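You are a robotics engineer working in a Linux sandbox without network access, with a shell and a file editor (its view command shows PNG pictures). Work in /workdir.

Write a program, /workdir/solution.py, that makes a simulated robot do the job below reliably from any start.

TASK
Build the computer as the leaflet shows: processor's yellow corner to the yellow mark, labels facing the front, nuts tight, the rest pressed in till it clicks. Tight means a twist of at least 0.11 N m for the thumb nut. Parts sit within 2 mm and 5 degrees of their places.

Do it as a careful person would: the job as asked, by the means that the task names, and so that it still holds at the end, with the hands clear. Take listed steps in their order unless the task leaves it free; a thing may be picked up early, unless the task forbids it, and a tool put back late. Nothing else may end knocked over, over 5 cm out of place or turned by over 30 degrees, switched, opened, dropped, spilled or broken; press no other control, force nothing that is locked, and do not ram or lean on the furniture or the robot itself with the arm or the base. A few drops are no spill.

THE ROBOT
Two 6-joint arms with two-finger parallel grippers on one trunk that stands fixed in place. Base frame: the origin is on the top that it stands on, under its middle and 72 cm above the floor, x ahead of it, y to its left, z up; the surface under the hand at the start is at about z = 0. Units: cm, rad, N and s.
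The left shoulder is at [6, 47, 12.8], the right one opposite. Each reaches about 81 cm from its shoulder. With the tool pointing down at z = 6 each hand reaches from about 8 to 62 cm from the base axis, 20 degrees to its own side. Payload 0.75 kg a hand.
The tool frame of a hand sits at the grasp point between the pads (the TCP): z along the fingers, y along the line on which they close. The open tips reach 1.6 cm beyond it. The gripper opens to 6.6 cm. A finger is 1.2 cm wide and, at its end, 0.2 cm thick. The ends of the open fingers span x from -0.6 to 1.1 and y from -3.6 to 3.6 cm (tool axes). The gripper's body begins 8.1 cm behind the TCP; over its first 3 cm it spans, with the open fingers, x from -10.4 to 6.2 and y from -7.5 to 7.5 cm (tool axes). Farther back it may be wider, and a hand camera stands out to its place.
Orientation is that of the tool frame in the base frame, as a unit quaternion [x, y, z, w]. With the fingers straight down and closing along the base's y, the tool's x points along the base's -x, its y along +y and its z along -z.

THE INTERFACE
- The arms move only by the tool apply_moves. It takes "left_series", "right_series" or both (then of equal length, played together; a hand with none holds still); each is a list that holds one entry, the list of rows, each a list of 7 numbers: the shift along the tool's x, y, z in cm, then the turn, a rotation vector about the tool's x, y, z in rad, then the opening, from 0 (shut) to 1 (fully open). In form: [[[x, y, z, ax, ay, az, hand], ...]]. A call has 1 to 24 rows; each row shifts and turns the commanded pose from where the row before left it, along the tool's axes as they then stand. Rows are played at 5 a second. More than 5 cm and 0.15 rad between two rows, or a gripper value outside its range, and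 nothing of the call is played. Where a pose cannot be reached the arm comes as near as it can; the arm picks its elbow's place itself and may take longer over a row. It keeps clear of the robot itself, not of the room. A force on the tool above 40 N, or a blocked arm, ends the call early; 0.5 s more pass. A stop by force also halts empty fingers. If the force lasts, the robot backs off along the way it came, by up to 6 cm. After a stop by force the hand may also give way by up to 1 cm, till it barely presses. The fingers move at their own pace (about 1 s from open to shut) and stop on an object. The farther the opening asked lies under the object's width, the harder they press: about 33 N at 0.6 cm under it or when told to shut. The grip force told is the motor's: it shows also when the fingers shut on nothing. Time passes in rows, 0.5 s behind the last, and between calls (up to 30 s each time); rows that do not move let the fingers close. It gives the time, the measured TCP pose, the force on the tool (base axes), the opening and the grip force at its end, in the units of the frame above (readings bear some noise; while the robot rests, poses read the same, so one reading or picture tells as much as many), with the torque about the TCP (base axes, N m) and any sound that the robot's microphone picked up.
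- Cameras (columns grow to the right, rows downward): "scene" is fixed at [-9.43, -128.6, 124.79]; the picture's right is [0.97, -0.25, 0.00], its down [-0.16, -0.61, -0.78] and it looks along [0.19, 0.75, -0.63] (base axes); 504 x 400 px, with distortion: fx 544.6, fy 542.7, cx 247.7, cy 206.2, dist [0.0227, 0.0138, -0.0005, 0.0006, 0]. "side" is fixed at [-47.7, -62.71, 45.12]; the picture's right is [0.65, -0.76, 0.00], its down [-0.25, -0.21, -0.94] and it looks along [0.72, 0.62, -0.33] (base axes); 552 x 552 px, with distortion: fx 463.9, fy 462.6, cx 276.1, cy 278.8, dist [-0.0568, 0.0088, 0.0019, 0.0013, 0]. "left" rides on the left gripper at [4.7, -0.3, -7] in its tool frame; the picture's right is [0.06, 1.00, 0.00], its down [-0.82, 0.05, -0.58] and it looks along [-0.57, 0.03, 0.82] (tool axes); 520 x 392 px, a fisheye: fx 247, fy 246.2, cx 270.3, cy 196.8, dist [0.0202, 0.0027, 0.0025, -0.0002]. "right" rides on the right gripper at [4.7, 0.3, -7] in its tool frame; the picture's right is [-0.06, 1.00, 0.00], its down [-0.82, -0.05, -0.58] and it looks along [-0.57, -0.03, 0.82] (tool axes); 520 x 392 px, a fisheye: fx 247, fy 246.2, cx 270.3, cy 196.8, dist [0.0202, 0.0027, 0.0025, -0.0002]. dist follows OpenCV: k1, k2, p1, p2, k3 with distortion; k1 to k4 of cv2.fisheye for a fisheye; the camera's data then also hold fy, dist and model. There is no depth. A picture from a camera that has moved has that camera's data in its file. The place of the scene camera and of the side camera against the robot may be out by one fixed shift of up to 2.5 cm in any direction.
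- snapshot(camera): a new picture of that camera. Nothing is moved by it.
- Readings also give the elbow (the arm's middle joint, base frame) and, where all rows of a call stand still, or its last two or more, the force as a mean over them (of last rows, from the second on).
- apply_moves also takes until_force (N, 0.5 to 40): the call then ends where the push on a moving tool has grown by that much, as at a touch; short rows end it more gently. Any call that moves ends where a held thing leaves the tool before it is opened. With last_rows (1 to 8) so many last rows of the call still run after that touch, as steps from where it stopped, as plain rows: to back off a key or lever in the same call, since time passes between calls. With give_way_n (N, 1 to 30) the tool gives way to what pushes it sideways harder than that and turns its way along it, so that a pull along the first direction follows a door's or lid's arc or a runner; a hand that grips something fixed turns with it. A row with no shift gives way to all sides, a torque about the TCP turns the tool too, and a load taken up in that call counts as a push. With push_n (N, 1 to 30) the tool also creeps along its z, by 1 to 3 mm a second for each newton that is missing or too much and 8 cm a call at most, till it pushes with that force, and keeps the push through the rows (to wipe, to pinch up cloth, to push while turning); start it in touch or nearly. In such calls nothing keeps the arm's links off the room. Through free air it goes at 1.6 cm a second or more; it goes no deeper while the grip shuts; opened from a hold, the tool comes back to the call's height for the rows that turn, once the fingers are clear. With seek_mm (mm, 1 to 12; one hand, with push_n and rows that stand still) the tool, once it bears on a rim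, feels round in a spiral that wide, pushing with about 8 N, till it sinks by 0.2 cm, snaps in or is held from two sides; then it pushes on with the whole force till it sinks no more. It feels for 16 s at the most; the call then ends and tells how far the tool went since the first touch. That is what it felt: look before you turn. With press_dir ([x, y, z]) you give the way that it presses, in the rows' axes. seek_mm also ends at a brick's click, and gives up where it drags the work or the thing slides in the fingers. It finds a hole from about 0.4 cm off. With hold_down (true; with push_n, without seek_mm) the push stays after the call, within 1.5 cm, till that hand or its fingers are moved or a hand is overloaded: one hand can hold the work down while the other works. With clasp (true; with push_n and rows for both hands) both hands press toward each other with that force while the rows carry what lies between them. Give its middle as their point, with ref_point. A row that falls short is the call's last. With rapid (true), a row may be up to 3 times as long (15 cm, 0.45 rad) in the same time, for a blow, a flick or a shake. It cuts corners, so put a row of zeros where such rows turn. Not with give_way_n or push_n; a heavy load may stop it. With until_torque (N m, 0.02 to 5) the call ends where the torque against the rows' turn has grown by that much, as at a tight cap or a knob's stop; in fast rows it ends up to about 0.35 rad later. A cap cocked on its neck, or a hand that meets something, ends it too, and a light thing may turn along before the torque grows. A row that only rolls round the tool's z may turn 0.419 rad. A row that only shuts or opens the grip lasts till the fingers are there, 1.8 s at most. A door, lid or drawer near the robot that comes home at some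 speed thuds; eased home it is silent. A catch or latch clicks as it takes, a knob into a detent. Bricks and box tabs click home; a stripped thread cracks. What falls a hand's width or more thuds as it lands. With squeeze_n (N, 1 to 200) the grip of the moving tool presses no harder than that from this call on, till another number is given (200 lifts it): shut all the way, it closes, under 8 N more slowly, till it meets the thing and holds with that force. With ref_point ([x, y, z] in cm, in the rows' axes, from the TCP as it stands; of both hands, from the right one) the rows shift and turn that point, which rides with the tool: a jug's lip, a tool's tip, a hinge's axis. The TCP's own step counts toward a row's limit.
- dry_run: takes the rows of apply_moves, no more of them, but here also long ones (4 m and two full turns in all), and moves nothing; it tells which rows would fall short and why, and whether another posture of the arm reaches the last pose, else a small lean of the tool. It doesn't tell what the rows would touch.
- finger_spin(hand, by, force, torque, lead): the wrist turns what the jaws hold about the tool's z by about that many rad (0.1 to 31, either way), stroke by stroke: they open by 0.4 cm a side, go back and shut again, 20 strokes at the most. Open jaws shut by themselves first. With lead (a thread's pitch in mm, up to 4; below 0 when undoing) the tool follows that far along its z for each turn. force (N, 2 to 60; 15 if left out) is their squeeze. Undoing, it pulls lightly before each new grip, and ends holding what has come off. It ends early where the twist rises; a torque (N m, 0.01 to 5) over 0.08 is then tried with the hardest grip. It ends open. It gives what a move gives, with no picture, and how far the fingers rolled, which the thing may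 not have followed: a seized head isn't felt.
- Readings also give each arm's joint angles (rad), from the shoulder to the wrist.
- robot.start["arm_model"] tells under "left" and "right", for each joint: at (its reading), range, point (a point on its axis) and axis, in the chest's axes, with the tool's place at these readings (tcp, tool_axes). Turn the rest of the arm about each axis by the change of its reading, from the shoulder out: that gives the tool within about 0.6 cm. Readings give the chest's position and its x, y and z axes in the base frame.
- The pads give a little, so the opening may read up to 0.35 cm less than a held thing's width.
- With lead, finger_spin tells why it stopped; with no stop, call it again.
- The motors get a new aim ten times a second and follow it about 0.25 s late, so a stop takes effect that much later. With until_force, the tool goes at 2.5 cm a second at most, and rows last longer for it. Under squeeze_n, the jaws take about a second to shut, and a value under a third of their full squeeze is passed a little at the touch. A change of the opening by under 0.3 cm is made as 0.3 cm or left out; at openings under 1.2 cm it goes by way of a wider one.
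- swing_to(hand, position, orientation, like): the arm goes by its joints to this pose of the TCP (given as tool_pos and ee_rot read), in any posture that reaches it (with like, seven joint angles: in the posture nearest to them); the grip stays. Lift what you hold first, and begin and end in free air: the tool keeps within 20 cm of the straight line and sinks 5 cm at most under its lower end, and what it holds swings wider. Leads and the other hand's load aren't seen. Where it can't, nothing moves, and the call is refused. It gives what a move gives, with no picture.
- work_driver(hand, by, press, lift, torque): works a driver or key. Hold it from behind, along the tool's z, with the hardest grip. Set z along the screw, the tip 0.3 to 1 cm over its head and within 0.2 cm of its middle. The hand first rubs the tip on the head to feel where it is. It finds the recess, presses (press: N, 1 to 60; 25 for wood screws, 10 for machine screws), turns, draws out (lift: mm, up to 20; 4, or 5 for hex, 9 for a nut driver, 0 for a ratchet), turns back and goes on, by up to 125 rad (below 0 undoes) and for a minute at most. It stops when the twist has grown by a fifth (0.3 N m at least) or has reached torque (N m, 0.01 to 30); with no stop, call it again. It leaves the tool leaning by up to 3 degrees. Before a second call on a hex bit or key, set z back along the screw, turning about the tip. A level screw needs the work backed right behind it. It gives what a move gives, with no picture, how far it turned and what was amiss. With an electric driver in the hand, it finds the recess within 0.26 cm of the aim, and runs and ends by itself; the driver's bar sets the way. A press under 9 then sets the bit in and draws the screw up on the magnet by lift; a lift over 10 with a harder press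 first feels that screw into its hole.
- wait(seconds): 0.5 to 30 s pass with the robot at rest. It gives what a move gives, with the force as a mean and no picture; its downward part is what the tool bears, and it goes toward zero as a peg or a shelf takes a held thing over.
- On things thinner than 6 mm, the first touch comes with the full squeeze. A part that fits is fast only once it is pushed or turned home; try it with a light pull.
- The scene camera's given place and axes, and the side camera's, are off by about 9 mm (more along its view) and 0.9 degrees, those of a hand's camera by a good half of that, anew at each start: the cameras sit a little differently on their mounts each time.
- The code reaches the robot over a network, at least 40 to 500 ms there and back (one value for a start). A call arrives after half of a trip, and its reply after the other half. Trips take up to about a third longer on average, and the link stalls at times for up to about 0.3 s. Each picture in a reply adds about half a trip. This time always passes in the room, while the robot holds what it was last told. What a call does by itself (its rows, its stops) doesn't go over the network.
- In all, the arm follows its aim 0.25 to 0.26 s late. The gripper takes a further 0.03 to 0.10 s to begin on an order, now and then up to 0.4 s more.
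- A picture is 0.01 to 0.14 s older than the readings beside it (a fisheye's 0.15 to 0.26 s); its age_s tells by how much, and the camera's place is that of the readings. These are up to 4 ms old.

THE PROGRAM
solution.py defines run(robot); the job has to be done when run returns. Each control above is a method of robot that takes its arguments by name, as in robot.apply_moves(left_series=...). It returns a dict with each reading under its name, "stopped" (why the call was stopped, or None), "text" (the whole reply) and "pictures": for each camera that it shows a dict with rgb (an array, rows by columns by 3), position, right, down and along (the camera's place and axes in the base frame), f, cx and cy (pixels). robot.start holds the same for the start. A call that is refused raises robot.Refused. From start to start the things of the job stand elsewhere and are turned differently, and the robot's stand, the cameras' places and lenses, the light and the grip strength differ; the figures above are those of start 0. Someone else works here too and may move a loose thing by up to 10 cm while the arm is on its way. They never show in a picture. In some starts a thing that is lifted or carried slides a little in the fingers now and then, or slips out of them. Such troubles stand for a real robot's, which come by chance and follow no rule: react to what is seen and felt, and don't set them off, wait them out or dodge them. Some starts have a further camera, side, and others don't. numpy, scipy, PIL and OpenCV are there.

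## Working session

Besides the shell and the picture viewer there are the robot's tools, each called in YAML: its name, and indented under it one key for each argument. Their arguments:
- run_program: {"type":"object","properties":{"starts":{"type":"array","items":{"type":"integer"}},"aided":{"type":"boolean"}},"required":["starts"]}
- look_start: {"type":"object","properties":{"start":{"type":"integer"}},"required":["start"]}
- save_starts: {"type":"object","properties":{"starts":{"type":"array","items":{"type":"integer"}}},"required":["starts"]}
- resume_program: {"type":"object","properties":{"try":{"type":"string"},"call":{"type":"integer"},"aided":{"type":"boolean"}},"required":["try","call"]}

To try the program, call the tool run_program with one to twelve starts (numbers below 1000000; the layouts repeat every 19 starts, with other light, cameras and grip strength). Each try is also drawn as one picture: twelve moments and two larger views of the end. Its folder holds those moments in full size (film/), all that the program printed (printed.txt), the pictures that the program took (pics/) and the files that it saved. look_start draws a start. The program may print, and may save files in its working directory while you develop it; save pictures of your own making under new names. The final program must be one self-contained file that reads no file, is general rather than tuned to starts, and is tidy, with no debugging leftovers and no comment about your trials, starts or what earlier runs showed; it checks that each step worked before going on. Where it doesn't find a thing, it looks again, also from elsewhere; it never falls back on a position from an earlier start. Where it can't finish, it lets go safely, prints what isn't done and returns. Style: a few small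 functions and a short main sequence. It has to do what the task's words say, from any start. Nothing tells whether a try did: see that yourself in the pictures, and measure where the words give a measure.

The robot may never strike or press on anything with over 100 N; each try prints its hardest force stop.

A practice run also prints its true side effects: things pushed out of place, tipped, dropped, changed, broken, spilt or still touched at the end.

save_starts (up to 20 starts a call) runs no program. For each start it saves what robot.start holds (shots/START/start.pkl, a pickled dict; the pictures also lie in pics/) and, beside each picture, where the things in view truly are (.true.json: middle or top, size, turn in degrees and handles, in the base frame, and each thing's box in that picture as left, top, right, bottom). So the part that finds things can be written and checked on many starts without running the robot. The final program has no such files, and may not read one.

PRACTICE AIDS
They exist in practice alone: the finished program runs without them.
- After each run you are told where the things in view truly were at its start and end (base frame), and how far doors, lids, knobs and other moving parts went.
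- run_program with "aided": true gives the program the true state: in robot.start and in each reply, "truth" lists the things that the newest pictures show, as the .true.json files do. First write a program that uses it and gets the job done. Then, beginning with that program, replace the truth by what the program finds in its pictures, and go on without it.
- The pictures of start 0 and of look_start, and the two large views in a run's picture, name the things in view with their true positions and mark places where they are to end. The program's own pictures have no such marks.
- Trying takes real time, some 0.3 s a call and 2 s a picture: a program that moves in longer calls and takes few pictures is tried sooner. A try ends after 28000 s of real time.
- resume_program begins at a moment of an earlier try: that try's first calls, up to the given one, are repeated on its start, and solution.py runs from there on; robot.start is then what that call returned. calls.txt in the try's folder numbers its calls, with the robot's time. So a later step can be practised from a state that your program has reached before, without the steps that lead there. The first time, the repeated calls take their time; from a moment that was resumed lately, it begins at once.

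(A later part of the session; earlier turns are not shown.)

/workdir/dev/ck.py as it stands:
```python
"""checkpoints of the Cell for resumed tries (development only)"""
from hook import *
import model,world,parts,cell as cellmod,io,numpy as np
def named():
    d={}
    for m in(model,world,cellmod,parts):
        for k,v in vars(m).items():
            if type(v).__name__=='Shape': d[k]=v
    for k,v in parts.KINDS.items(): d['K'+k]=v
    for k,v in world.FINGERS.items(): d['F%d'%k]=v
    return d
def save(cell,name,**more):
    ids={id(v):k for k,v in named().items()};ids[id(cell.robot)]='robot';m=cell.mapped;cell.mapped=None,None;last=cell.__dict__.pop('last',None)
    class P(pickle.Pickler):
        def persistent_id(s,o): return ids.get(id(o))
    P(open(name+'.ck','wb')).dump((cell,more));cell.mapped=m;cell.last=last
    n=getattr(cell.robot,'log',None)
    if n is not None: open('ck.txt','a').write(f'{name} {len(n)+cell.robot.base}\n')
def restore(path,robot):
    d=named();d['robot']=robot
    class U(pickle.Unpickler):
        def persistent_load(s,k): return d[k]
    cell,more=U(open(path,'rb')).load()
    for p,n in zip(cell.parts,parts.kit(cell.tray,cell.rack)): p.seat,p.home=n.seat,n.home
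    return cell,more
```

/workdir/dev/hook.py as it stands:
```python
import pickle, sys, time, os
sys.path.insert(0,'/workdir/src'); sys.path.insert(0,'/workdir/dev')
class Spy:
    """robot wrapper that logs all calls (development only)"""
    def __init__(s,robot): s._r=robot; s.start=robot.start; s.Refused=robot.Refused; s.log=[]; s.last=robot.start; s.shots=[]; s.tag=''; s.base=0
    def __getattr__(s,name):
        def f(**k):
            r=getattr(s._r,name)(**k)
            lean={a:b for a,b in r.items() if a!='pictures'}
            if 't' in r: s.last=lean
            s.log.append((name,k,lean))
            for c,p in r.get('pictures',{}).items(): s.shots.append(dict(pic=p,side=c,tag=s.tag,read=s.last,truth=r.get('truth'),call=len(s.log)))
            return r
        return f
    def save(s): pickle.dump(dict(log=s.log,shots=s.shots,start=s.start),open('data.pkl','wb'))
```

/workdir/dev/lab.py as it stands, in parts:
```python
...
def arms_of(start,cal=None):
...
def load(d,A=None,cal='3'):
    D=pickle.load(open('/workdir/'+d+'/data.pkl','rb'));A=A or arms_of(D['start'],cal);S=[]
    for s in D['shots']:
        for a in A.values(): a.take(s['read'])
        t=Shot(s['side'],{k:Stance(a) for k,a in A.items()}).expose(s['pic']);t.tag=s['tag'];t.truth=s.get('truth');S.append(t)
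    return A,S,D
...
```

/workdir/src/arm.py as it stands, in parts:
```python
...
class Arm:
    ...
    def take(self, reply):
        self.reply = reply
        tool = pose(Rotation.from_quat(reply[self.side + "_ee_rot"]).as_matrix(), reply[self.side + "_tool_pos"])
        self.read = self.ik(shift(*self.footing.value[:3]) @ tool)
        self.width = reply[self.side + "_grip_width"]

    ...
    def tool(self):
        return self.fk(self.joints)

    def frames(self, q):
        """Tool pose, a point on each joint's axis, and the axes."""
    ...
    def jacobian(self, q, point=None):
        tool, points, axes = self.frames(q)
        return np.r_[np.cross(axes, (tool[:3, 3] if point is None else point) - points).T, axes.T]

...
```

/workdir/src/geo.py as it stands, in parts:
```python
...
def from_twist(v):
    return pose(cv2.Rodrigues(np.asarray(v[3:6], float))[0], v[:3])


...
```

run_program:
  starts: [3,5]

```text
start 3: the program ran to its end; ended at 4029 s after 1944 calls; force stops 0; side effects: none; picture: runs/038_start3/film.png
truly, at the start (base frame, cm): processor middle [27.3, -19.5, 1.5], turned -10.0 degrees; heat sink middle [8.0, -21.2, 1.7], turned 41.0 degrees; thumb nut middle [33.3, -17.5, 2.6], turned -90.0 degrees; thumb nut middle [33.3, -21.0, 2.6], turned -90.0 degrees; thumb nut middle [33.3, -24.5, 2.6], turned -90.0 degrees; thumb nut middle [33.3, -28.0, 2.6], turned -90.0 degrees; cooling fan middle [58.5, -23.3, 0.8], turned 94.0 degrees; memory stick middle [30.5, 35.3, 2.3], turned -19.0 degrees; memory stick middle [29.1, 31.0, 2.3], turned -19.0 degrees; graphics card middle [33.7, 44.9, 4.1], turned -109.0 degrees; network card middle [26.8, 42.2, 1.0], turned -51.0 degrees; disk drive middle [37.3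, -32.0, 5.6], turned -90.0 degrees; disk drive middle [41.9, -32.0, 5.6], turned -90.0 degrees; coin cell middle [27.2, -24.3, 1.5], turned -90.0 degrees; beeper middle [22.6, -38.6, 0.6], turned 93.0 degrees; mainboard frame middle [33.8, 4.0, 2.5], turned -90.0 degrees
truly, at the end (base frame, cm): processor middle [35.2, 4.2, 2.5], turned -91.0 degrees; heat sink middle [35.2, 4.2, 4.4], turned 89.0 degrees; thumb nut middle [38.2, 8.8, 5.3], turned -112.0 degrees; thumb nut middle [32.1, -0.5, 5.3], turned -39.0 degrees; thumb nut middle [32.2, 8.9, 5.3], turned 42.0 degrees; thumb nut middle [38.1, -0.6, 5.3], turned -4.0 degrees; cooling fan middle [35.2, 4.2, 6.5], turned 89.0 degrees; memory stick middle [26.9, 4.6, 3.3], turned -91.0 degrees; memory stick middle [28.8, 4.6, 3.6], turned -90.0 degrees; graphics card middle [35.4, 13.9, 5.9], turned -91.0 degrees; network card middle [39.2, 17.8, 5.5], turned -91.0 degrees; disk drive middle [29.2, -7.5, 6.6], turned -90.0 degrees; disk drive middle [37.2, -7.6, 6.6], turned -90.0 degrees; coin cell middle [26.8, 16.2, 2.4], turned 180.0 degrees; beeper middle [25.4, 13.3, 2.6], turned 45.0 degrees; card holder middle [31.2, 38.1, 1.3], turned -109.0 degrees
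unseen []
memory stick: trying again, as no way to hold the memory stick
memory stick: trying again, as no way to hold the memory stick
memory stick: trying again, as no way to hold the memory stick
memory stick: trying again, as the memory stick was not found
memory stick: trying again, as no way to hold the memory stick
memory stick: trying again, as no way to hold the memory stick
memory stick: trying again, as no way to hold the memory stick
memory stick: trying again, as no way to hold the memory stick
memory stick: trying again, as no way to hold the memory stick
memory stick: trying again, as no way to hold the memory stick
memory stick: trying again, as no way to hold the memory stick
memory stick: trying again, as no way to hold the memory stick
memory stick: trying again, as no way to hold the memory stick
FAILED 10 the memory stick could not be built in
real 1812

start 5: the program ran to its end; ended at 10329 s after 4617 calls; force stops 7, the hardest at 55 N; side effects: none; picture: runs/038_start5/film.png
truly, at the start (base frame, cm): processor middle [27.3, -19.5, 1.5], turned -10.0 degrees; heat sink middle [54.2, -30.0, 1.7], turned 116.0 degrees; thumb nut middle [33.9, -16.3, 1.5], turned -114.0 degrees; thumb nut middle [33.3, -21.0, 2.6], turned -90.0 degrees; thumb nut middle [33.3, -24.5, 2.6], turned -90.0 degrees; thumb nut middle [33.3, -28.0, 2.6], turned -90.0 degrees; cooling fan middle [6.8, -22.0, 0.8], turned -74.0 degrees; memory stick middle [36.5, 33.9, 2.3], turned -5.0 degrees; memory stick middle [36.2, 29.4, 2.3], turned -5.0 degrees; graphics card middle [37.3, 44.0, 4.1], turned -95.0 degrees; network card middle [48.5, 41.7, 0.8], turned 44.0 degrees; disk drive middle [37.3, -32.0, 5.6], turned -90.0 degrees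; disk drive middle [41.9, -32.0, 5.6], turned -90.0 degrees; coin cell middle [27.2, -24.3, 1.5], turned -90.0 degrees; beeper middle [17.1, 3.7, 0.6], turned -113.0 degrees; mainboard frame middle [33.8, 4.0, 2.5], turned -90.0 degrees
truly, at the end (base frame, cm): heat sink middle [35.1, 4.6, 4.4], turned 89.0 degrees; thumb nut middle [38.2, 9.2, 5.3], turned -10.0 degrees; thumb nut middle [31.9, 0.0, 5.3], turned 109.0 degrees; thumb nut middle [32.2, 9.4, 5.3], turned 76.0 degrees; thumb nut middle [37.9, -0.2, 5.8], turned 6.0 degrees; cooling fan middle [35.1, 4.6, 6.5], turned 179.0 degrees; memory stick middle [25.9, 5.3, 3.9], turned -92.0 degrees; memory stick middle [29.1, 5.2, 3.3], turned -92.0 degrees; graphics card middle [35.5, 14.4, 5.9], turned -92.0 degrees; network card middle [39.4, 18.5, 5.4], turned -92.0 degrees; disk drive middle [28.9, -6.9, 6.6], turned -92.0 degrees; disk drive middle [36.9, -7.1, 6.6], turned -92.0 degrees; coin cell middle [27.7, -38.5, 0.2], turned 56.0 degrees; beeper middle [25.5, 13.9, 2.6], turned 170.0 degrees; card holder middle [36.8, 36.6, 1.3], turned -94.0 degrees; parts holder middle [35.2, -26.6, 1.3], turned -89.0 degrees
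 the right hand was held up
coin cell: trying again, as the right hand was held up
coin cell: trying again, as the right hand was held up
coin cell: trying again, as the right hand was held up
coin cell: trying again, as the right hand was held up
coin cell: trying again, as the right hand was held up
FAILED 1 the coin cell could not be built in
heat sink: trying again, as no way to hold the heat sink
heat sink: trying again, as the heat sink was missed
thumb nut: trying again, as the right hand was held up
thumb nut: trying again, as the thumb nut was not found
thumb nut: trying again, as the thumb nut was not found
thumb nut: trying again, as the thumb nut was not found
thumb nut: trying again, as the thumb nut was not found
thumb nut: trying again, as the thumb nut was not found
thumb nut: trying again, as the thumb nut was not found
thumb nut: trying again, as the thumb nut was not found
thumb nut: trying again, as the thumb nut was not found
thumb nut: trying again, as the thumb nut was not found
thumb nut: trying again, as the thumb nut was not found
thumb nut: trying again, as the thumb nut was not found
thumb nut: trying again, as the thumb nut was not found
thumb nut: trying again, as the thumb nut was not found
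FAILED 4 the thumb nut could not be built in
thumb nut: trying again, as the left hand was held up
thumb nut: trying again, as the thumb nut did not go in
fan: trying again, as the right hand was held up
memory stick: trying again, as no way to hold the memory stick
memory stick: trying again, as no way to hold the memory stick
memory stick: trying again, as no way to hold the memory stick
memory stick: trying again, as no way to hold the memory stick
memory stick: trying again, as no way to hold the memory stick
memory stick: trying again, as no way to hold the memory stick
memory stick: trying again, as no way to hold the memory stick
memory stick: trying again, as no way to hold the memory stick
memory stick: trying again, as no way to hold the memory stick
memory stick: trying again, as no way to hold the memory stick
memory stick: trying again, as no way to hold the memory stick
memory stick: trying again, as no way to hold the memory stick
FAILED 9 the memory stick could not be built in
memory stick: trying again, as the memory stick is not where it was
memory stick: trying again, as the memory stick has slipped out
graphics card: trying again, as the left hand was held up
drive: trying again, as the right hand was held up
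real 4255
```

```bash
cd /workdir; cat runs/038_start3/log.txt | cut -c1-330 | head -120
```

```text
beeper r 3.5 tilt 20 
    held 29 33 [-0.01 -0.03  0.6 ] [-0.53  0.07  0.01]
    carrier board 637 0.78
    held 6 26 [-0.01 -0.01  0.59] [-0.43  0.05  0.01]
    held 16 38 [-0.01  0.09  0.52] [-0.07  0.03  0.01]
  lined 5 [ 0.05 -0.12 -0.26] [-0.9 -0.1 -0.2]
@over0 167
    entered [-0.08 -0.06  0.32]    6N 0.14      12N 0.14      18N 0.13      24N 0.12      30N 0.11   height [0.2  0.68 0.15]
@let0 177
    6N 0.18      12N 0.11 CLICK  pressed
@in0 188
coin cell r 2.5 tilt 10 relay
    carrier tray 85 0.98
    held 46 52 [ 0.01 -0.06  0.12] [-1.02 -0.05 -0.02]
coin cell l 3.7 tilt 10 
    held 43 51 [-0.    0.13  0.23] [ 0.02 -0.04 -0.  ]
    carrier board 440 0.87
  lined 1 [ 0.   -0.01 -0.12] [ 0.  -0.2 -0.2]
@over1 258
    entered [ 0.   -0.    0.26] height [ 0.   -0.    0.26]
@let1 262
    6N 0.25      12N 0.16 CLICK  pressed
@in1 276
processor r 0.3 tilt 10 
    carrier tray 88 0.95
    held 166 184 [0.   0.01 0.24] [-0.52 -0.02 -0.23]
    carrier board 808 0.63
  lined 1 [-0.03 -0.04 -0.08] [0.2 0.  0. ]
@over2 318
    entered [-0.03 -0.03 -0.  ]    6N -0.04      12N -0.05   height [ 0.05  0.08 -0.04]
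@let2 324
  seen [0.04 0.02 1.15]
@in2 332
heat sink r 0.5 tilt 10 
    held 247 353 [0.   0.22 1.32] [ 0.02  0.25 -0.03]
    carrier board 524 0.63
  lined 1 [ 0.01 -0.05 -0.  ] [-0.2  0.3  0.1]
@over3 371
    entered [-0.02  0.02  0.72]    6N -0.07   height [ 0.06  0.16 -0.08]
@let3 376
    carrier board 2373 0.69
    carrier tray 206 0.87
    carrier rack 56 0.84
    carrier board 2380 0.66
    carrier tray 214 0.91
    carrier rack 63 0.92
  seen [ 0.13 -0.1   2.67]
heat sink l 0.0 tilt 0 
    held 118 213 [-0.   -0.06  1.46] [ 0.63 -0.17  0.01]
    carrier board 595 0.82
  lined 2 [ 0.04 -0.   -0.03] [-0.   0.4 -0.1]
@over3b 471
    entered [0.08 0.01 0.99]    6N -0.02   height [ 0.07  0.04 -0.02]
@let3b 476
  seen [0.02 0.   1.35]
@in3 483
thumb nut r 0.2 tilt 10 
    carrier tray 91 0.91
    held 31 35 [-0.    0.12  2.98] [0.75 0.05 0.01]
    carrier board 589 0.74
  lined 1 [0.01 0.01 0.04] [ 0.7 -0.2 -0.1]
@over4 524
    entered [ 0.03 -0.    0.46]    6N 0.44   height [0.03 0.   0.45]
@let4 529
    0 2.8 -0.02    1 2.9 0.27    2 2.8 0.10    3 2.9 -0.25    4 2.8 -0.08    5 2.8 -0.11    6 1.5 4.22    twists [0.   0.12 0.13 0.12 0.19 0.15 0.18 0.18 0.15 0.16 0.18] 1.66
@in4 630
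thumb nut r 0.9 tilt 20 
    carrier tray 70 0.97
    held 31 32 [0.   0.25 2.88] [ 0.79 -0.01  0.01]
    carrier board 736 0.58
  lined 2 [0.03 0.02 0.07] [-0.   0.1 -0. ]
@over5 674
    entered [0.06 0.09 0.4 ]    6N 0.40   height [0.06 0.09 0.41]
@let5 679
    0 2.8 -0.15    1 2.8 -0.16    2 2.8 -0.08    3 2.8 -0.12    4 2.8 -0.07    5 2.8 -0.05    6 2.3 -0.12    twists [0.   0.13 0.15 0.19 0.16 0.15 0.21 0.19 0.19 0.2  0.22] 1.62
@in5 765
thumb nut r 0.0 tilt 0 
    carrier tray 79 0.91
    held 23 38 [0.01 0.07 2.74] [0.91 0.03 0.01]
    carrier board 679 0.75
  lined 2 [-0.02 -0.01 -0.  ] [0.  0.2 0. ]
@over6 813
    entered [ 0.05 -0.01  0.88]    6N 0.47   height [-0.    0.    0.48]
@let6 818
    0 2.8 0.01    1 2.8 0.10    2 2.8 -0.12    3 2.8 -0.18    4 -1.0 -0.01    twists [0.   0.07 0.01 0.05 0.07 0.06] 1.66
    5 -1.1 0.12    twists [0.   0.02 0.03 0.06 0.08 0.06] 1.66
    6 2.8 -0.03    7 2.8 -0.09    8 -0.1 -0.08    twists [0.   0.15 0.18 0.15 0.18 0.21 0.19 0.21 0.2 ] 1.66
@in6 951
thumb nut r 0.0 tilt 0 relay
    carrier tray 75 0.91
    held 13 28 [0.   0.09 2.69] [0.44 0.04 0.  ]
thumb nut l 0.0 tilt 0 
    held 46 48 [0.   0.01 2.82] [ 1.22 -0.04 -0.  ]
    carrier board 758 0.76
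  lined 3 [ 0.05 -0.02  0.11] [-0.1 -0.2 -0.1]
@over7 1038
    entered [0.02 0.04 0.43]    6N 0.42   height [0.03 0.03 0.42]
@let7 1043
    0 2.8 0.01    1 2.8 -0.08    2 2.8 0.02    3 2.8 -0.03    4 2.8 -0.05    5 2.8 -0.07    6 2.1 -0.07    twists [0.   0.17 0.1  0.14 0.15 0.14 0.18 0.24 0.16 0.2  0.18] 1.66
@in7 1118
fan r 1.2 tilt 10 
    held 141 142 [0.   0.   0.23] [ 0.76 -0.15  0.02]
    carrier board 600 0.7
  lined 2 [ 0.03  0.04 -0.15] [ 0.1 -0.2  0.2]
@over8 1165
    entered [ 0.07 -0.01  0.24]    6N 0.24      12N 0.22      18N 0.21      24N 0.20      30N 0.19   height [0.1  0.05 0.21]
@let8 1174
    6N 0.11      12N 0.10      18N 0.10      24N -0.01 CLICK  pressed
@in8 1192
memory stick l 0.0 tilt 0 
    carrier rack 35 0.89
    held 165 177 [0.   0.05 2.17] [-0.78  0.02 -0.04]
    carrier board 661 0.74
  lined 3 [ 0.02  0.05 -0.05] [ 0.1  0.  -0. ]
@over9 1251
    entered [0.12 0.03 1.  ]    6N 0.45      12N 0.45   height [0.15 0.   0.45]
@let9 1257
    6N 0.50      12N 0.51      18N 0.06 CLICK  pressed
@in9 1273
memory stick l 0.4 tilt 0 
```

```bash
cd /workdir; tail -n +121 runs/038_start3/log.txt | grep -v carrier | cut -c1-230 | head -90
```

```text
    held 174 178 [ 0.   -0.04  2.39] [-1.21  0.02 -0.02]
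  lined 1 [-0.02  0.04 -0.05] [-0.  0. -0.]
@over10 1315
    entered [-0.06  0.05  0.89]    6N 0.60      12N 0.47   height [-0.03  0.02  0.47]
@let10 1321
    6N 0.54      12N 0.41      18N 0.05      24N -0.33   pressed
  seen [ 2.77 -0.22 26.72]
!! no way to hold the memory stick [None, None]
@trouble10 1370
  seen [ 2.55 -0.11 31.7 ]
!! no way to hold the memory stick [None, None]
@trouble10b 1376
  seen [ 2.7   0.28 25.86]
!! no way to hold the memory stick [None, None]
@trouble10c 1382
!! the memory stick was not found [None, None]
@trouble10d 1507
  seen [ 2.16  0.19 40.9 ]
!! no way to hold the memory stick [None, None]
@trouble10e 1611
  seen [ 2.18  0.2  40.46]
!! no way to hold the memory stick [None, None]
@trouble10f 1618
  seen [ 2.27  0.04 38.  ]
!! no way to hold the memory stick [None, None]
@trouble10g 1625
  seen [ 2.68 -0.2  29.71]
!! no way to hold the memory stick [None, None]
@trouble10h 1632
  seen [ 2.24  0.07 38.99]
!! no way to hold the memory stick [None, None]
@trouble10i 1639
  seen [ 2.5  -0.09 33.25]
!! no way to hold the memory stick [None, None]
@trouble10j 1645
  seen [ 2.14  0.08 40.59]
!! no way to hold the memory stick [None, None]
@trouble10k 1651
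  seen [ 2.13  0.23 41.73]
!! no way to hold the memory stick [None, None]
@trouble10l 1657
  seen [ 2.45 -0.15 34.6 ]
!! no way to hold the memory stick [None, None]
@trouble10m 1663
@end10 1663
network card lrl 20.0 tilt 10 
    held 173 208 [-2.43  0.21  3.17] [-0.2   0.81 -0.64]
    held 268 355 [-1.75  0.01  3.39] [-0.02 -0.2   0.02]
    held 164 248 [ 0.09 -0.    3.85] [-0.24  0.88  0.14]
  lined 3 [0.04 0.04 0.03] [ 0.  -0.3 -0. ]
@over11 1763
    entered [ 0.09 -0.07  0.24]    6N 0.10 CLICK  height [ 0.06 -0.06  0.1 ]
@let11 1768
@in11 1768
graphics card l 0.0 tilt 0 
    held 204 235 [0.54 0.72 4.23] [-0.24 -0.35 -0.04]
  lined 3 [ 0.03  0.01 -0.06] [ 0.1 -0.   0.2]
@over12 1820
    entered [ 0.06 -0.01  0.23]    6N 0.11      12N 0.10      18N 0.01 CLICK  height [ 0.07 -0.01  0.02]
@let12 1827
@in12 1827
drive r 0.0 tilt 0 
    held 56 62 [ 0.01 -0.07  7.72] [-0.11 -0.06  0.15]
  lined 2 [0.   0.   0.09] [-0.2  0.1  0.1]
@over13 1870
    entered [ 0.03 -0.07  1.67]    6N 0.11      12N 0.11      18N 0.08      24N -0.04 CLICK  height [ 0.29  0.21 -0.03]
@let13 1878
@in13 1878
drive r 0.0 tilt 0 
    held 51 71 [0.01 0.06 7.57] [0.93 0.03 0.39]
  lined 3 [ 0.03 -0.06  0.05] [-0.1  0.  -0.2]
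@over14 1933
    entered [-0.02  0.01  1.56]    6N 0.12      12N 0.12      18N 0.08      24N 0.02 CLICK  height [0.11 0.22 0.03]
@let14 1941
@in14 1941
```

```bash
cd /workdir; grep -v carrier runs/038_start5/log.txt | cut -c1-200 | sed 's/stopped in row//; s/(the readings are from after the stop)//; s/the commanded pose is now the measured one//' | awk '!/^@trouble/ || 1' | head -150
```

```text
beeper l 0.2 tilt 0 
    held 20 33 [-0.01  0.05  0.6 ] [ 2.14  0.   -0.  ]
    held 16 34 [-0.    0.04  0.58] [ 1.48 -0.04 -0.  ]
    held 18 34 [0.   0.04 0.57] [ 1.74 -0.04  0.  ]
  lined 2 [ 0.05 -0.    0.04] [-0.2  0.1 -0.1]
@over0 129
    entered [0.04 0.04 0.11]    6N 0.05      12N -0.07 CLICK  height [ 0.05  0.01 -0.07]
@let0 135
@in0 135
coin cell r 5.3 tilt 30 
    width 0.0
!! the coin cell was missed [None, None]
@trouble1 158
    moved [ 0.52 -0.42 -0.01  0.   -0.    0.03] 0.69
coin cell r 22.5 tilt 30 
    blocked 1 0.3485453035393562 0.39809679340351534 [-0.    0.23  0.32] None
!! the right hand was held up [None, None]
@trouble1b 240
coin cell r 10.9 tilt 10 relay
    blocked 2 0.2504546229188187 0.31372799782116895 [ 0.03 -0.01  0.31]  2 (right hand): the force on the tool passed its limit at 42 N ; the comma
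!! the right hand was held up [None, None]
@trouble1c 261
coin cell r 7.3 tilt 10 relay
    blocked 1 0.25184715316838324 0.30595794683918537 [0.04 0.09 0.29]  2 (right hand): the force on the tool passed its limit at 40 N ; the command
!! the right hand was held up [None, None]
@trouble1d 280
coin cell r 23.1 tilt 30 
    blocked 1 0.340733670058216 0.439194258490288 [0.05 0.23 0.37]  2 (right hand): the force on the tool passed its limit at 44 N ; the commanded p
!! the right hand was held up [None, None]
@trouble1e 299
coin cell r 21.1 tilt 30 
    blocked 0 inf 1.0937944823812835 [0.1  0.6  0.91]  2 (right hand): the force on the tool passed its limit at 40 N ; the commanded pose is now th
!! the right hand was held up [None, None]
@trouble1f 318
coin cell r 25.7 tilt 30 
    blocked 1 0.440366850963005 0.42501251542820523 [0.01 0.11 0.41] None
!! the right hand was held up [None, None]
@trouble1g 339
coin cell r 25.2 tilt 30 
    blocked 1 0.3630838478799363 0.38975853577286623 [0.08 0.17 0.34] None
!! the right hand was held up [None, None]
@trouble1h 360
coin cell r 27.2 tilt 30 
    blocked 1 0.3952539093185172 0.5769166185599685 [ 0.32 -0.2   0.43]  2 (right hand): the force on the tool passed its limit at 45 N ; the comman
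!! the right hand was held up [None, None]
@trouble1i 380
coin cell r 27.2 tilt 30 
    blocked 1 0.32673810863214836 0.48779800252561206 [0.13 0.34 0.32] None
!! the right hand was held up [None, None]
@trouble1j 400
coin cell r 8.8 tilt 10 relay
    blocked 2 0.24047680514719172 0.33560546055302526 [-0.15  0.06  0.3 ]  2 (right hand): the force on the tool passed its limit at 55 N ; the comm
!! the right hand was held up [None, None]
@trouble1k 420
coin cell r 14.7 tilt 10 relay
    blocked 2 0.2676911270657849 0.38121731937972275 [ 0.18 -0.1   0.32]  2 (right hand): the force on the tool passed its limit at 49 N ; the comma
!! the right hand was held up [None, None]
@trouble1l 440
coin cell r 26.1 tilt 30 
    blocked 1 0.3425223191992188 0.3658303147629862 [ 0.2  -0.02  0.3 ] None
!! the right hand was held up [None, None]
@trouble1m 462
coin cell r 27.5 tilt 30 
    blocked 1 0.36517155006474766 0.4890750091955831 [0.13 0.32 0.35] None
!! the right hand was held up [None, None]
@trouble1n 482
@end1 483
processor r 0.3 tilt 10 
    held 152 184 [0.   0.06 0.25] [-0.66 -0.08 -0.21]
  lined 1 [ 0.01 -0.03 -0.05] [ 0.8 -0.1  0.1]
@over2 527
    entered [0.02 0.05 0.04]    6N 0.00      12N -0.02   height [ 0.06  0.07 -0.01]
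@let2 533
  seen [0.04 0.04 0.66]
@in2 541
heat sink r 0.6 tilt 10 
    held 289 360 [ 0.   -0.28  1.54] [1.1  0.29 0.27]
    held 192 329 [ 0.   -0.28  1.48] [0.64 0.27 0.3 ]
  lined 2 [-0.06 -0.02  0.08] [-0.2  0.  -0.3]
@over3 589
    entered [0.04 0.03 0.41]    6N -0.10   height [ 0.07  0.1  -0.1 ]
@let3 594
!! no way to hold the heat sink [None, None]
@trouble3 629
heat sink r 1.1 tilt 10 
    width 0.0
!! the heat sink was missed [None, None]
@trouble3b 650
  seen [ 0.18 -0.08  1.69]
heat sink l 0.0 tilt 0 
    held 99 176 [0.03 0.05 0.98] [-0.72 -0.29 -0.12]
  lined 1 [-0.05 -0.01  0.07] [-0.6  0.2  0.1]
@over3b 719
    entered [-0.07  0.14  0.76]    6N -0.05   height [ 0.03 -0.01 -0.05]
@let3b 724
  seen [ 0.13 -0.23  3.44]
heat sink l 0.0 tilt 0 
    held 101 183 [ 0.03 -0.09  1.06] [-1.95 -0.29 -0.15]
  lined 3 [ 0.03 -0.    0.04] [-0.2 -0.1  0. ]
@over3c 800
    entered [0.05 0.14 0.62]    6N -0.09   height [ 0.09  0.05 -0.09]
@let3c 805
  seen [ 0.09 -0.12  0.83]
@in3 812
thumb nut r 0.2 tilt 10 
    held 21 45 [-0.    0.05  2.72] [-0.44 -0.04  0.  ]
  lined 2 [-0.02  0.05  0.08] [ 0.3 -0.1  0.1]
@over4 894
    entered [-0.03 -0.01  0.51]    6N 0.51   height [-0.03 -0.01  0.51]
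@let4 899
    0 2.8 -0.40    blocked 2 0.5477138869629012 0.6081525133296332 [0.21 0.19 0.54] None
!! the right hand was held up [None, None]
@trouble4 924
!! the thumb nut was not found [None, None]
@trouble4b 1046
!! the thumb nut was not found [None, None]
@trouble4c 1185
!! the thumb nut was not found [None, None]
@trouble4d 1328
!! the thumb nut was not found [None, None]
@trouble4e 1468
!! the thumb nut was not found [None, None]
@trouble4f 1609
!! the thumb nut was not found [None, None]
@trouble4g 1750
!! the thumb nut was not found [None, None]
@trouble4h 1893
!! the thumb nut was not found [None, None]
@trouble4i 2039
!! the thumb nut was not found [None, None]
@trouble4j 2182
!! the thumb nut was not found [None, None]
@trouble4k 2321
!! the thumb nut was not found [None, None]
@trouble4l 2463
!! the thumb nut was not found [None, None]
@trouble4m 2610
!! the thumb nut was not found [None, None]
@trouble4n 2750
@end4 2750
thumb nut r 1.0 tilt 20 
    held 26 27 [-0.    0.09  3.04] [ 1.56 -0.03  0.01]
    held 22 37 [-0.01  0.1   3.  ] [ 2.05 -0.08  0.01]
  lined 3 [ 0.05 -0.01 -0.05] [0.1 0.2 0.1]
@over5 2810
    entered [0.   0.06 0.39]    6N 0.39   height [0.   0.07 0.39]
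@let5 2815
    0 2.9 -0.08    1 2.9 0.00    2 2.9 -0.07    3 2.9 -0.06    4 2.9 -0.09    5 2.9 -0.07    6 1.8 -0.18    blocked 1 0.8513630765435423 0.805100418301762 [ 0.04 -0.04  0.8 ] None
!! the left hand was held up [None, None]
@trouble5 2886
```

```bash
cd /workdir; grep -v carrier runs/038_start5/log.txt | cut -c1-200 | sed 's/stopped in row//; s/(the readings are from after the stop)//; s/the commanded pose is now the measured one//' | tail -n +151 | grep -v "no way to hold the mem\|@trouble9[c-z]"
```

```text
  seen [0.01 0.03 0.07]
    0 -1.7 -0.06    twists [0.   0.18 0.21 0.2 ] 1.65
@in5 2922
thumb nut r 0.0 tilt 0 
    held 29 41 [-0.   -0.07  2.87] [-0.33  0.02 -0.  ]
  lined 1 [-0.02 -0.01 -0.02] [-0.5  0.  -0.3]
@over6 2970
    entered [ 0.04 -0.05  0.91]    6N 0.89   height [0.27 0.17 0.9 ]
!! the thumb nut did not go in [None, None]
@trouble6 2974
    held 66 73 [-0.  -0.   2.7] [-3.61 -0.07  0.  ]
thumb nut r 0.0 tilt 0 
  lined 2 [-0.01  0.04  0.04] [ 0.1 -0.1  0.3]
@over6b 3005
    entered [-0.    0.04  0.55]    6N 0.55   height [-0.01  0.05  0.56]
@let6 3010
    0 2.8 0.04    1 2.8 0.01    2 2.8 -0.04    3 2.8 0.01    4 2.8 -0.08    5 2.8 -0.12    6 1.5 -0.09    twists [0.   0.09 0.13 0.09 0.12 0.15 0.1  0.14 0.15 0.18 0.12] 1.65
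@in6 3097
thumb nut r 4.9 tilt 70 relay
    held 54 77 [ 0.02 -0.32  3.12] [-0.25 -0.15  0.02]
thumb nut l 0.0 tilt 0 
    held 44 47 [ 0.   -0.06  2.81] [ 0.91  0.15 -0.01]
  lined 1 [-0.04 -0.04 -0.1 ] [-0.5 -0.1  0.1]
@over7 3164
    entered [-0.02  0.06  0.39]    6N 0.40   height [-0.02  0.06  0.39]
@let7 3169
    0 2.8 -0.10    1 2.8 -0.13    2 2.8 -0.03    3 2.8 -0.08    4 2.8 -0.10    5 2.8 -0.08    6 2.0 -0.08    twists [0.   0.1  0.12 0.14 0.13 0.13 0.1  0.11 0.15 0.09 0.14] 1.62
@in7 3250
fan r 1.2 tilt 10 
    held 140 141 [ 0.   -0.08  0.44] [0.64 0.15 0.07]
    blocked 6 0.30449518185139013 0.3382700362718477 [-0.02  0.04  0.34] None
!! the right hand was held up [None, None]
@trouble8 3295
    held 174 182 [-0.   -0.09  0.44] [0.68 0.3  0.08]
fan r 1.1 tilt 10 
  lined 4 [-0.07 -0.02  0.06] [-0.2  0.1 -0. ]
@over8 3342
    entered [0.02 0.05 0.15]    6N 0.16      12N 0.14      18N 0.03 CLICK  height [0.04 0.08 0.04]
@let8 3349
@in8 3349
memory stick l 0.0 tilt 0 
    held 138 157 [0.02 0.04 2.32] [-0.34 -0.53 -0.01]
  lined 4 [ 0.04  0.05 -0.01] [ 0.4 -0.2 -0.1]
@over9 3416
    entered [0.14 0.07 0.81]    6N 0.34      12N 0.34   height [ 0.18 -0.02  0.34]
@let9 3422
    6N -2.29   pressed
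  seen [ 0.45  0.84 92.59]
memory stick rl 12.0 tilt 20 
    held 241 259 [-0.15 -2.05  1.72] [ 0.53  0.04 -0.07]
    held 409 455 [-0.   -0.03  2.23] [-0.21 -0.47  0.16]
    held 215 395 [-0.01 -0.04  2.23] [-0.18 -0.33  0.19]
    held 209 385 [-0.01 -0.03  2.21] [-0.17 -0.36  0.19]
    held 221 383 [-0.01 -0.04  2.21] [-0.16 -0.41  0.18]
  lined 2 [-0.05 -0.02  0.04] [-0.1  0.   0. ]
@over9b 3526
    entered [-0.1  -0.02  0.81]    6N 0.41      12N 0.37   height [ 0.02 -0.03  0.37]
@let9b 3532
    6N 0.39      12N 0.38      18N 0.31      24N -2.06   pressed
  seen [ 0.51  1.09 90.63]
@trouble9 3581
  seen [ 0.47  1.03 90.53]
@trouble9b 3587
  seen [ 0.49  1.05 90.39]
  seen [ 0.51  1.06 90.  ]
  seen [ 0.51  1.08 90.79]
  seen [ 0.54  1.09 90.38]
  seen [ 0.47  1.02 90.12]
  seen [ 0.53  1.09 90.85]
  seen [ 0.48  1.05 90.75]
  seen [ 0.48  1.06 90.7 ]
  seen [ 0.49  1.04 90.  ]
  seen [ 0.49  1.06 90.3 ]
@end9 3735
memory stick l 0.0 tilt 0 
    held 140 156 [ 0.01 -0.03  2.39] [-0.6  -0.38 -0.07]
  lined 4 [ 0.02  0.02 -0.03] [-0.5 -0.1 -0.2]
@over10 3803
    entered [-0.08  0.02  1.03]    6N 0.81      12N 0.52   height [-0.01  0.02  0.52]
@let10 3809
    6N 0.51      12N 0.40      18N -0.07      24N -2.21   pressed
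  seen [ 0.75  1.04 72.29]
memory stick lr 11.4 tilt 20 
!! the memory stick is not where it was [None, None]
@trouble10 3836
  seen [ 0.05  0.8  80.11]
memory stick rl 20.1 tilt 30 
!! the memory stick has slipped out [None, None]
@trouble10b 3888
  seen [ 0.11  0.21 15.23]
memory stick l 0.2 tilt 0 
    held 115 155 [ 0.03 -0.04  2.33] [-0.87  0.06 -0.11]
  lined 4 [-0.    0.02 -0.  ] [ 0.   0.2 -0.2]
@over10b 3947
    entered [ 0.07 -0.08  1.01]    6N 0.88      12N 0.87   height [ 0.07 -0.11  0.88]
@let10b 3953
    6N -1.79   pressed
  seen [ 0.6   0.79 74.88]
memory stick rl 13.7 tilt 30 
    held 337 354 [ 0.18 -1.93  1.73] [ 0.12 -0.23  0.73]
    held 376 420 [ 0.   -0.15  2.34] [ 0.02 -0.99  0.1 ]
  lined 1 [ 0.02  0.02 -0.05] [0.1 0.2 0.1]
@over10c 4033
    entered [0.05 0.03 0.88]    6N 0.70      12N 0.46   height [0.21 0.02 0.46]
@let10c 4039
    6N 0.51      12N 0.51      18N 0.02 CLICK  pressed
@in10 4054
network card lrl 15.7 tilt 10 
    held 267 303 [-0.16  0.53  2.8 ] [-0.08  0.42 -0.61]
    held 307 352 [-2.21  0.    2.21] [-0.5   0.39  0.12]
    held 131 188 [0.   0.   3.88] [-0.18  0.19  0.08]
  lined 3 [ 0.04  0.04 -0.  ] [0.1 0.1 0.1]
@over11 4156
    entered [0.14 0.07 0.58]    6N 0.20      12N 0.11 CLICK  height [ 0.2  -0.06  0.12]
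@let11 4162
@in11 4162
graphics card l 0.0 tilt 0 
    held 207 234 [0.55 0.73 4.19] [-0.18 -0.47 -0.11]
  lined 1 [-0.05 -0.03 -0.13] [ 0.1 -0.  -0.1]
@over12 4206
    entered [ 0.11 -0.05  0.52]    6N 0.52      12N 0.51      18N 0.50      24N 0.49      30N 0.47   height [ 0.2  -0.17  0.47]
@let12 4215
    6N -0.90   pressed
  seen [0.03 0.11 8.58]
    6N -0.89   pressed
  seen [0.09 0.11 7.98]
    6N -0.86   pressed
  seen [0.09 0.11 8.96]
    6N -1.58   pressed
  seen [0.1  0.19 8.27]
    6N -1.97   pressed
  seen [0.11 0.17 8.57]
    6N -0.89   pressed
  seen [0.07 0.17 8.76]
    6N -0.97   pressed
  seen [0.01 0.12 8.32]
    6N -1.56   pressed
  seen [0.04 0.2  8.28]
graphics card l 0.9 tilt 0 
    blocked 2 0.6215330673730648 0.5501759243287156 [ 0.11 -0.03  0.54] None
!! the left hand was held up [None, None]
@trouble12 4372
  seen [0.11 0.05 8.8 ]
    6N -0.97   pressed
  seen [0.08 0.2  8.51]
graphics card l 0.9 tilt 0 
    held 188 271 [0.56 0.7  4.07] [0.31 0.94 0.18]
  lined 5 [ 0.05  0.03 -0.05] [ 0.2  0.1 -0.2]
@over12b 4454
    entered [-0.04 -0.06  0.21]    6N 0.10      12N -0.01 CLICK  height [ 0.04 -0.06  0.  ]
@let12b 4460
@in12 4460
drive r 0.0 tilt 0 
    held 83 114 [0.01 0.12 7.73] [-1.75  0.11 -0.05]
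  lined 3 [ 0.06 -0.03 -0.11] [-0.2  0.   0.3]
@over13 4517
    entered [ 0.07 -0.02  1.76]    6N 0.22      12N 0.14      18N 0.05      24N -0.01 CLICK  height [0.43 0.39 0.  ]
@let13 4525
@in13 4525
drive r 0.0 tilt 0 
    held 102 111 [-0.   -0.02  7.7 ] [2.04 0.03 0.37]
    blocked 1 0.31738125062553024 0.32140320959817964 [0.01 0.1  0.3 ] None
!! the right hand was held up [None, None]
@trouble14 4574
    held 266 291 [-0.02 -0.06  7.5 ] [-0.42  0.36  0.32]
drive r 0.0 tilt 0 
  lined 4 [-0.02 -0.04 -0.04] [-0.1 -0.1 -0. ]
@over14 4606
    entered [ 0.05 -0.02  1.77]    6N 0.12      12N 0.12      18N 0.07      24N 0.02 CLICK  height [0.24 0.21 0.02]
@let14 4614
@in14 4614
```

```bash
cd /workdir/dev; cat lj.py; cat > t11.py <<'EOF'
from lab import *
np.set_printoptions(linewidth=250,suppress=True,precision=2)
D=pickle.load(open('/workdir/runs/'+sys.argv[1]+'/data.pkl','rb'));a,b=map(int,sys.argv[2:4]);s=sys.argv[4]
import re
for i in range(a,b):
    n,k,r=D['log'][i-1]
    if 't' not in r: continue
    rows=np.array(k.get(s+'_series',[[[0]*7]])[0])
    print(i,n[:5],len(rows),rows.sum(0)[:6],rows[-1,6].round(2),{a:b for a,b in k.items() if 'series' not in a},np.array(r[s+'_tool_pos']),np.array(r[s+'_joint angles'])[-1],np.array(r[s+'_contact_force']).round(0),r[s+'_wrist_torque'][2],r[s+'_grip_width'],(r['stopped'] or '')[:150])
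EOF
python t11.py 038_start3 598 612 right; python t11.py 038_start5 908 925 right
```

```text
from lab import *
from work import *
import ck
np.set_printoptions(linewidth=250,suppress=True,precision=2)
BASE=int(os.environ.get("B",0))
run,ckn,side,a,b=sys.argv[1:6]
cell,more=ck.restore(f'/workdir/runs/{run}/{ckn}.ck',None);D=pickle.load(open(f'/workdir/runs/{run}/data.pkl','rb'));arm=[x for x in cell.arms if x.side==side][0]
print('bias',arm.bias*1e3,'lean',arm.lean)
# commanded poses backwards from the checkpoint
end=[int(l.split()[1]) for l in open(f'/workdir/runs/{run}/ck.txt') if l.split()[0]==ckn][0]
cmd=arm.fk(arm.aim);out=[]
for i in range(end-BASE-1,int(a)-BASE-1,-1):
    n,k,r=D['log'][i]
    if n=='apply_moves' and side+'_series' in k:
        arm.take(r);q=arm.ik(cmd)
        if i+BASE<int(b): out.append(f"{i+1+BASE} {len(k[side+'_series'][0])} tip {carry(arm.tool,TIP)} lag {((q-arm.read-arm.sag(arm.read))*1e3).round()} q {(arm.read*1e3).round()} {np.round(r[side+'_contact_force'])}")
        for row in k[side+'_series'][0][::-1]: cmd=cmd@inv(from_twist(row[:6]))
print('\n'.join(out[::-1]))
598 apply 2 [-0.21 -0.05  0.82 -0.   -0.02 -0.  ] 0.41 {} [38.2   0.54  7.96] -2.852 [2. 1. 4.] -0.02 2.67 
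599 apply 3 [ 0.13  0.14 -0.7   0.    0.01  0.  ] 0.0 {'squeeze_n': 22} [38.11  0.47  7.94] -2.852 [ 7. 12.  5.] -0.02 1.68 
600 apply 2 [-0.17  0.01  0.36 -0.   -0.01 -0.  ] 0.0 {} [38.11  0.47  7.94] -2.852 [3. 5. 4.] 0.01 1.68 
601 apply 15 [0.   0.   0.   0.   0.   5.71] 0.0 {'until_torque': 0.08} [38.15  0.42  7.85] 2.84 [11. 18.  7.] 0.02 1.68 
602 apply 2 [-0.02  0.06 -0.13  0.   -0.   -0.01] 0.0 {} [38.14  0.42  7.85] 2.845 [-5. -7. -0.] 0.05 1.68 
603 apply 3 [ 0.03  0.06 -0.3  -0.    0.01  0.  ] 0.41 {} [38.06  0.48  7.86] 2.845 [5. 7. 0.] -0.03 2.67 
604 apply 15 [ 0.    0.    0.    0.    0.   -5.69] 0.41 {} [38.1   0.44  7.88] -2.841 [ 8. 12.  3.] 0.01 2.67 
605 apply 2 [ 0.07 -0.1  -0.67  0.    0.02 -0.01] 0.41 {} [38.16  0.34  7.61] -2.845 [15. 21.  0.] -0.02 2.67 
606 apply 2 [ 0.14 -0.14 -0.49  0.01  0.01 -0.01] 0.41 {} [38.15  0.47  8.  ] -2.855 [ 1.  1. -6.] 0.02 2.67 
607 apply 2 [ 0.09  0.16  1.37 -0.   -0.02  0.01] 0.41 {} [38.29  0.7   8.24] -2.85 [-12. -18.  -2.] 0.01 2.67 
608 apply 2 [-0.37  0.2   0.61 -0.01 -0.02  0.  ] 0.41 {} [38.27  0.49  7.9 ] -2.854 [-2. -2.  3.] -0.01 2.67 
609 apply 3 [ 0.07 -0.03 -0.51  0.    0.01 -0.  ] 0.0 {'squeeze_n': 22} [38.1   0.46  7.83] -2.854 [-0.  1.  1.] -0.04 1.68 
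610 apply 2 [-0.15 -0.09  0.21 -0.   -0.01 -0.  ] 0.0 {} [38.1   0.47  7.83] -2.854 [ 8. 12.  6.] -0.02 1.68 
611 apply 15 [0.   0.   0.   0.   0.   5.71] 0.0 {'until_torque': 0.08} [38.22  0.49  7.78] 1.489 [-2. -4.  0.] -0.09 1.68 stopped in row 12 (right hand): the torque grew by the amount asked; the commanded pose is now the measured one
908 apply 2 [-0.14  0.16  1.51 -0.01 -0.02 -0.  ] 0.41 {} [38.22  1.14  9.25] -2.857 [-14. -20.  -4.] 0.02 2.69 
909 apply 3 [ 0.06  0.03 -0.48  0.    0.01  0.  ] 0.41 {} [38.29  1.19  9.26] -2.857 [6. 9. 2.] 0.01 2.69 
910 apply 1 [0. 0. 0. 0. 0. 0.] 0.41 {} [38.29  1.18  9.26] -2.857 [ -7. -12.  -3.] 0.03 2.69 
911 apply 3 [-0.09 -0.03  0.5   0.01  0.01  0.  ] 0.41 {} [38.3   1.19  7.96] -2.848 [16. 24.  1.] -0.01 2.69 
912 apply 2 [-0.12 -0.03 -0.1   0.    0.   -0.01] 0.41 {} [38.2   1.11  7.94] -2.85 [16. 25.  2.] -0.02 2.69 
913 apply 3 [-0.11  0.03  0.46 -0.   -0.01  0.  ] 0.0 {'squeeze_n': 22} [38.13  1.09  7.62] -2.852 [16. 24.  2.] 0.02 1.68 
914 apply 2 [-0.03 -0.04 -0.02  0.   -0.    0.  ] 0.0 {} [38.13  1.08  7.63] -2.852 [15. 21. -0.] -0.02 1.68 
915 apply 15 [0.  0.  0.  0.  0.  5.7] 0.0 {'until_torque': 0.08} [37.87  0.72  7.63] 2.841 [-18. -27.  -5.] 0.04 1.68 
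916 apply 2 [-0.38 -0.14  0.14  0.01 -0.02 -0.01] 0.0 {} [37.88  0.74  7.63] 2.843 [5. 8. 0.] -0.01 1.68 
917 apply 3 [-0.08 -0.02  0.25  0.   -0.01  0.  ] 0.41 {} [37.86  0.73  7.4 ] 2.843 [12. 19.  2.] 0.0 2.66 
918 apply 15 [ 0.   0.   0.   0.   0.  -5.7] 0.41 {} [37.75  0.61  7.47] -2.845 [-2. -2. -4.] 0.04 2.66 
919 apply 2 [ 0.61 -0.14  0.23  0.    0.02 -0.  ] 0.41 {} [37.99  0.98  7.72] -2.852 [ -8. -12.  -4.] -0.02 2.66 
920 apply 2 [ 0.25 -0.02 -0.26 -0.    0.01  0.  ] 0.41 {} [38.42  1.34  8.56] -2.852 [-13. -20.  -4.] 0.06 2.66 
921 apply 2 [-0.17 -0.05 -0.86  0.01  0.01  0.  ] 0.41 {} [38.4   1.33  8.55] -2.852 [11. 16.  2.] 0.06 2.66 
922 apply 2 [ 0.02 -0.1  -0.43  0.01  0.   -0.  ] 0.41 {} [38.22  1.24  8.4 ] -2.85 [16. 25.  1.] 0.02 2.66 
923 apply 3 [-0.09  0.13  0.41 -0.   -0.01 -0.  ] 0.41 {'squeeze_n': 200} [38.16  1.17  8.03] -2.848 [15. 23.  2.] 0.0 2.66 
924 apply 4 [ 0.09  0.05 -2.38 -0.01 -0.02  0.01] 0.41 {} [38.03  1.09 11.76] -2.85 [-14. -22.  -5.] 0.02 2.66 
```

```bash
cd /workdir/dev; cat > fr5.py <<'EOF'
from lab import *
from work import *
import ck
np.set_printoptions(linewidth=250,suppress=True,precision=2)
def data(run,side):
    D=pickle.load(open(f'/workdir/runs/{run}/data.pkl','rb'));arm=arms_of(D['start'],None)[side];out=[];cmd=arm.tool;ok=True;prev=None
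    for i,(n,k,r) in enumerate(D['log']):
        if 't' not in r: continue
        arm.take(r);rows=k.get(side+'_series',[[]])[0];before=arm.ik(cmd);path=[before]
        for row in rows: cmd=cmd@from_twist(row[:6]);path.append(arm.ik(cmd))
        odd=bool(rows) and (bool(r['stopped']) or 'push_n' in k or 'now the measured' in r['text'])
        if odd and 'push_n' not in k: cmd=arm.tool
        J=arm.jacobian(arm.read);J[:3]/=100;tau=-J.T@np.r_[r[side+'_contact_force'],r[side+'_wrist_torque']]
        if rows and odd and 'push_n' in k: cmd=arm.fk(arm.read+arm.sag(arm.read)+tau/STIFFNESS)
        pts=arm.frames(arm.read)[1];lev=np.linalg.norm((pts[3]-pts[[0,2]])[:,:2],axis=1)
        out.append(np.r_[i+1,len(rows),odd,r['t'],arm.read,arm.ik(cmd),tau,lev,arm.tool[2,3],path[-1]-path[max(-4,-len(path))],r[side+'_grip_width']])
    return np.array(out)
if __name__=='__main__':
  for run in sys.argv[1:]:
    for side in('left','right'):
        np.save(f'/workdir/tmp/fr_{run}_{side}.npy',data(run,side))
EOF
python fr5.py 038_start3 038_start5 037_start14; cat > fr6.py <<'EOF'
import numpy as np,sys
np.set_printoptions(linewidth=250,suppress=True,precision=2)
for run in sys.argv[1:]:
  for side in('left','right'):
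    d=np.load(f'/workdir/tmp/fr_{run}_{side}.npy');q,aim,tau,lev=d[:,4:10],d[:,10:16],d[:,16:22],d[:,22:24]
    ok=(d[1:,2]==0)&(d[1:,1]>0)&(np.abs(np.diff(q,axis=0)).max(1)<.03)&np.isfinite(aim[1:]+aim[:-1]).all(1)
    dl,dt=np.diff(aim-q,axis=0)[ok],np.diff(tau,axis=0)[ok]
    K=(dt*dl).sum(0)/(dl*dl).sum(0);print(run,side,ok.sum(),'K',K.round(),'res',1.48*np.median(np.abs(dt-K*dl),0))
    dq=np.diff(q,axis=0);free=(d[1:,2]==0)&(d[1:,1]>2)&(d[1:,24]>9)
    for j in range(6):
        s=[]
        for sg in(1,-1):
            m=free&(dq[:,j]*sg>.02)&(d[1:,25+j]*sg>.003);A=np.c_[np.ones(m.sum()),lev[1:,min(max(j-1,0),1)][m]-(45,45,30,30,30,30)[j]];y=tau[1:,j][m];w=np.ones(len(y))
            for _ in range(5): c=np.linalg.lstsq(A*w[:,None],y*w,rcond=None)[0];r=y-A@c;sd=1.48*np.median(np.abs(r));w=1/np.sqrt(1+(r/2/sd)**2)
            s.append(f"{c[0]:.3f} {c[1]*10:+.3f}/10cm sd {sd:.3f} n{m.sum()}")
        print('   j',j+1,' | '.join(s))
EOF
python fr6.py 038_start3 038_start5
```

```text
038_start3 left 296 K [ 42.  77. 324.  12.   0.   3.] res [0.36 1.46 2.42 0.18 1.87 0.04]
   j 1 0.341 +0.118/10cm sd 0.533 n78 | 0.081 +0.220/10cm sd 1.078 n59
   j 2 -0.717 -0.454/10cm sd 0.769 n73 | -0.625 -0.351/10cm sd 0.437 n83
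   j 3 3.029 +1.258/10cm sd 0.818 n80 | -3.563 -4.165/10cm sd 1.071 n79
   j 4 0.165 +0.573/10cm sd 0.315 n65 | -0.104 -0.689/10cm sd 0.437 n64
   j 5 -0.339 -2.728/10cm sd 3.152 n77 | 0.550 -0.235/10cm sd 2.340 n78
   j 6 0.024 +0.064/10cm sd 0.042 n79 | -0.009 +0.059/10cm sd 0.041 n70
038_start3 right 397 K [ 35.  43. 236.  10. -30.   3.] res [0.43 1.95 3.   0.19 2.45 0.04]
   j 1 0.217 +0.023/10cm sd 0.766 n57 | -0.301 -0.101/10cm sd 0.339 n66
   j 2 -0.516 -0.625/10cm sd 0.727 n70 | -0.856 -0.391/10cm sd 0.224 n64
   j 3 2.419 +1.441/10cm sd 0.828 n74 | -3.383 -4.326/10cm sd 0.703 n72
   j 4 0.160 +1.128/10cm sd 0.275 n53 | -0.118 +0.290/10cm sd 0.187 n60
   j 5 0.069 -1.277/10cm sd 2.474 n70 | -0.623 -0.932/10cm sd 2.476 n64
   j 6 0.026 +0.103/10cm sd 0.030 n66 | -0.016 -0.159/10cm sd 0.025 n65
038_start5 left 510 K [ 35.  73. 316.  15. -10.   4.] res [0.42 1.62 1.95 0.2  1.8  0.05]
   j 1 0.198 +0.069/10cm sd 0.509 n279 | -0.014 -0.003/10cm sd 0.745 n270
   j 2 -0.534 -0.476/10cm sd 0.578 n314 | -0.744 -0.310/10cm sd 0.351 n272
   j 3 2.723 +1.601/10cm sd 0.676 n281 | -3.032 -2.190/10cm sd 0.837 n311
   j 4 0.161 +0.923/10cm sd 0.222 n259 | -0.155 -0.452/10cm sd 0.271 n270
   j 5 -0.760 -2.770/10cm sd 2.248 n296 | 0.630 +1.314/10cm sd 2.042 n273
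   j 6 0.017 +0.100/10cm sd 0.043 n288 | -0.007 +0.093/10cm sd 0.042 n298
038_start5 right 483 K [ 47.  62. 279.  -2.  11.   3.] res [0.51 1.61 2.32 0.21 1.81 0.05]
   j 1 -0.143 -0.129/10cm sd 0.814 n236 | -0.285 -0.095/10cm sd 0.593 n245
   j 2 -0.772 -0.400/10cm sd 0.535 n269 | -0.300 -0.192/10cm sd 0.265 n227
   j 3 3.006 +1.994/10cm sd 0.599 n234 | -3.459 -2.716/10cm sd 0.680 n267
   j 4 0.150 +0.716/10cm sd 0.366 n220 | -0.117 -0.416/10cm sd 0.277 n243
   j 5 -0.926 -0.594/10cm sd 2.040 n261 | 0.567 +0.061/10cm sd 2.165 n240
   j 6 0.010 -0.137/10cm sd 0.046 n261 | -0.013 -0.033/10cm sd 0.039 n244Traceback (most recent call last):
  File "/workdir/dev/fr5.py", line 21, in <module>
    np.save(f'/workdir/tmp/fr_{run}_{side}.npy',data(run,side))
                                                ~~~~^^^^^^^^^^
  File "/workdir/dev/fr5.py", line 6, in data
    D=pickle.load(open(f'/workdir/runs/{run}/data.pkl','rb'));arm=arms_of(D['start'],None)[side];out=[];cmd=arm.tool;ok=True;prev=None
                                                                  ~~~~~~~^^^^^^^^^^^^^^^^^
  File "/workdir/dev/lab.py", line 9, in arms_of
    F.start=start;A={s:Arm(F,s) for s in('left','right')}
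                       ~~~^^^^^
  File "/workdir/src/arm.py", line 55, in __init__
    camera = robot.start["pictures"][side]
             ~~~~~~~~~~~~~~~~~~~~~~~^^^^^^
KeyError: 'right'
```

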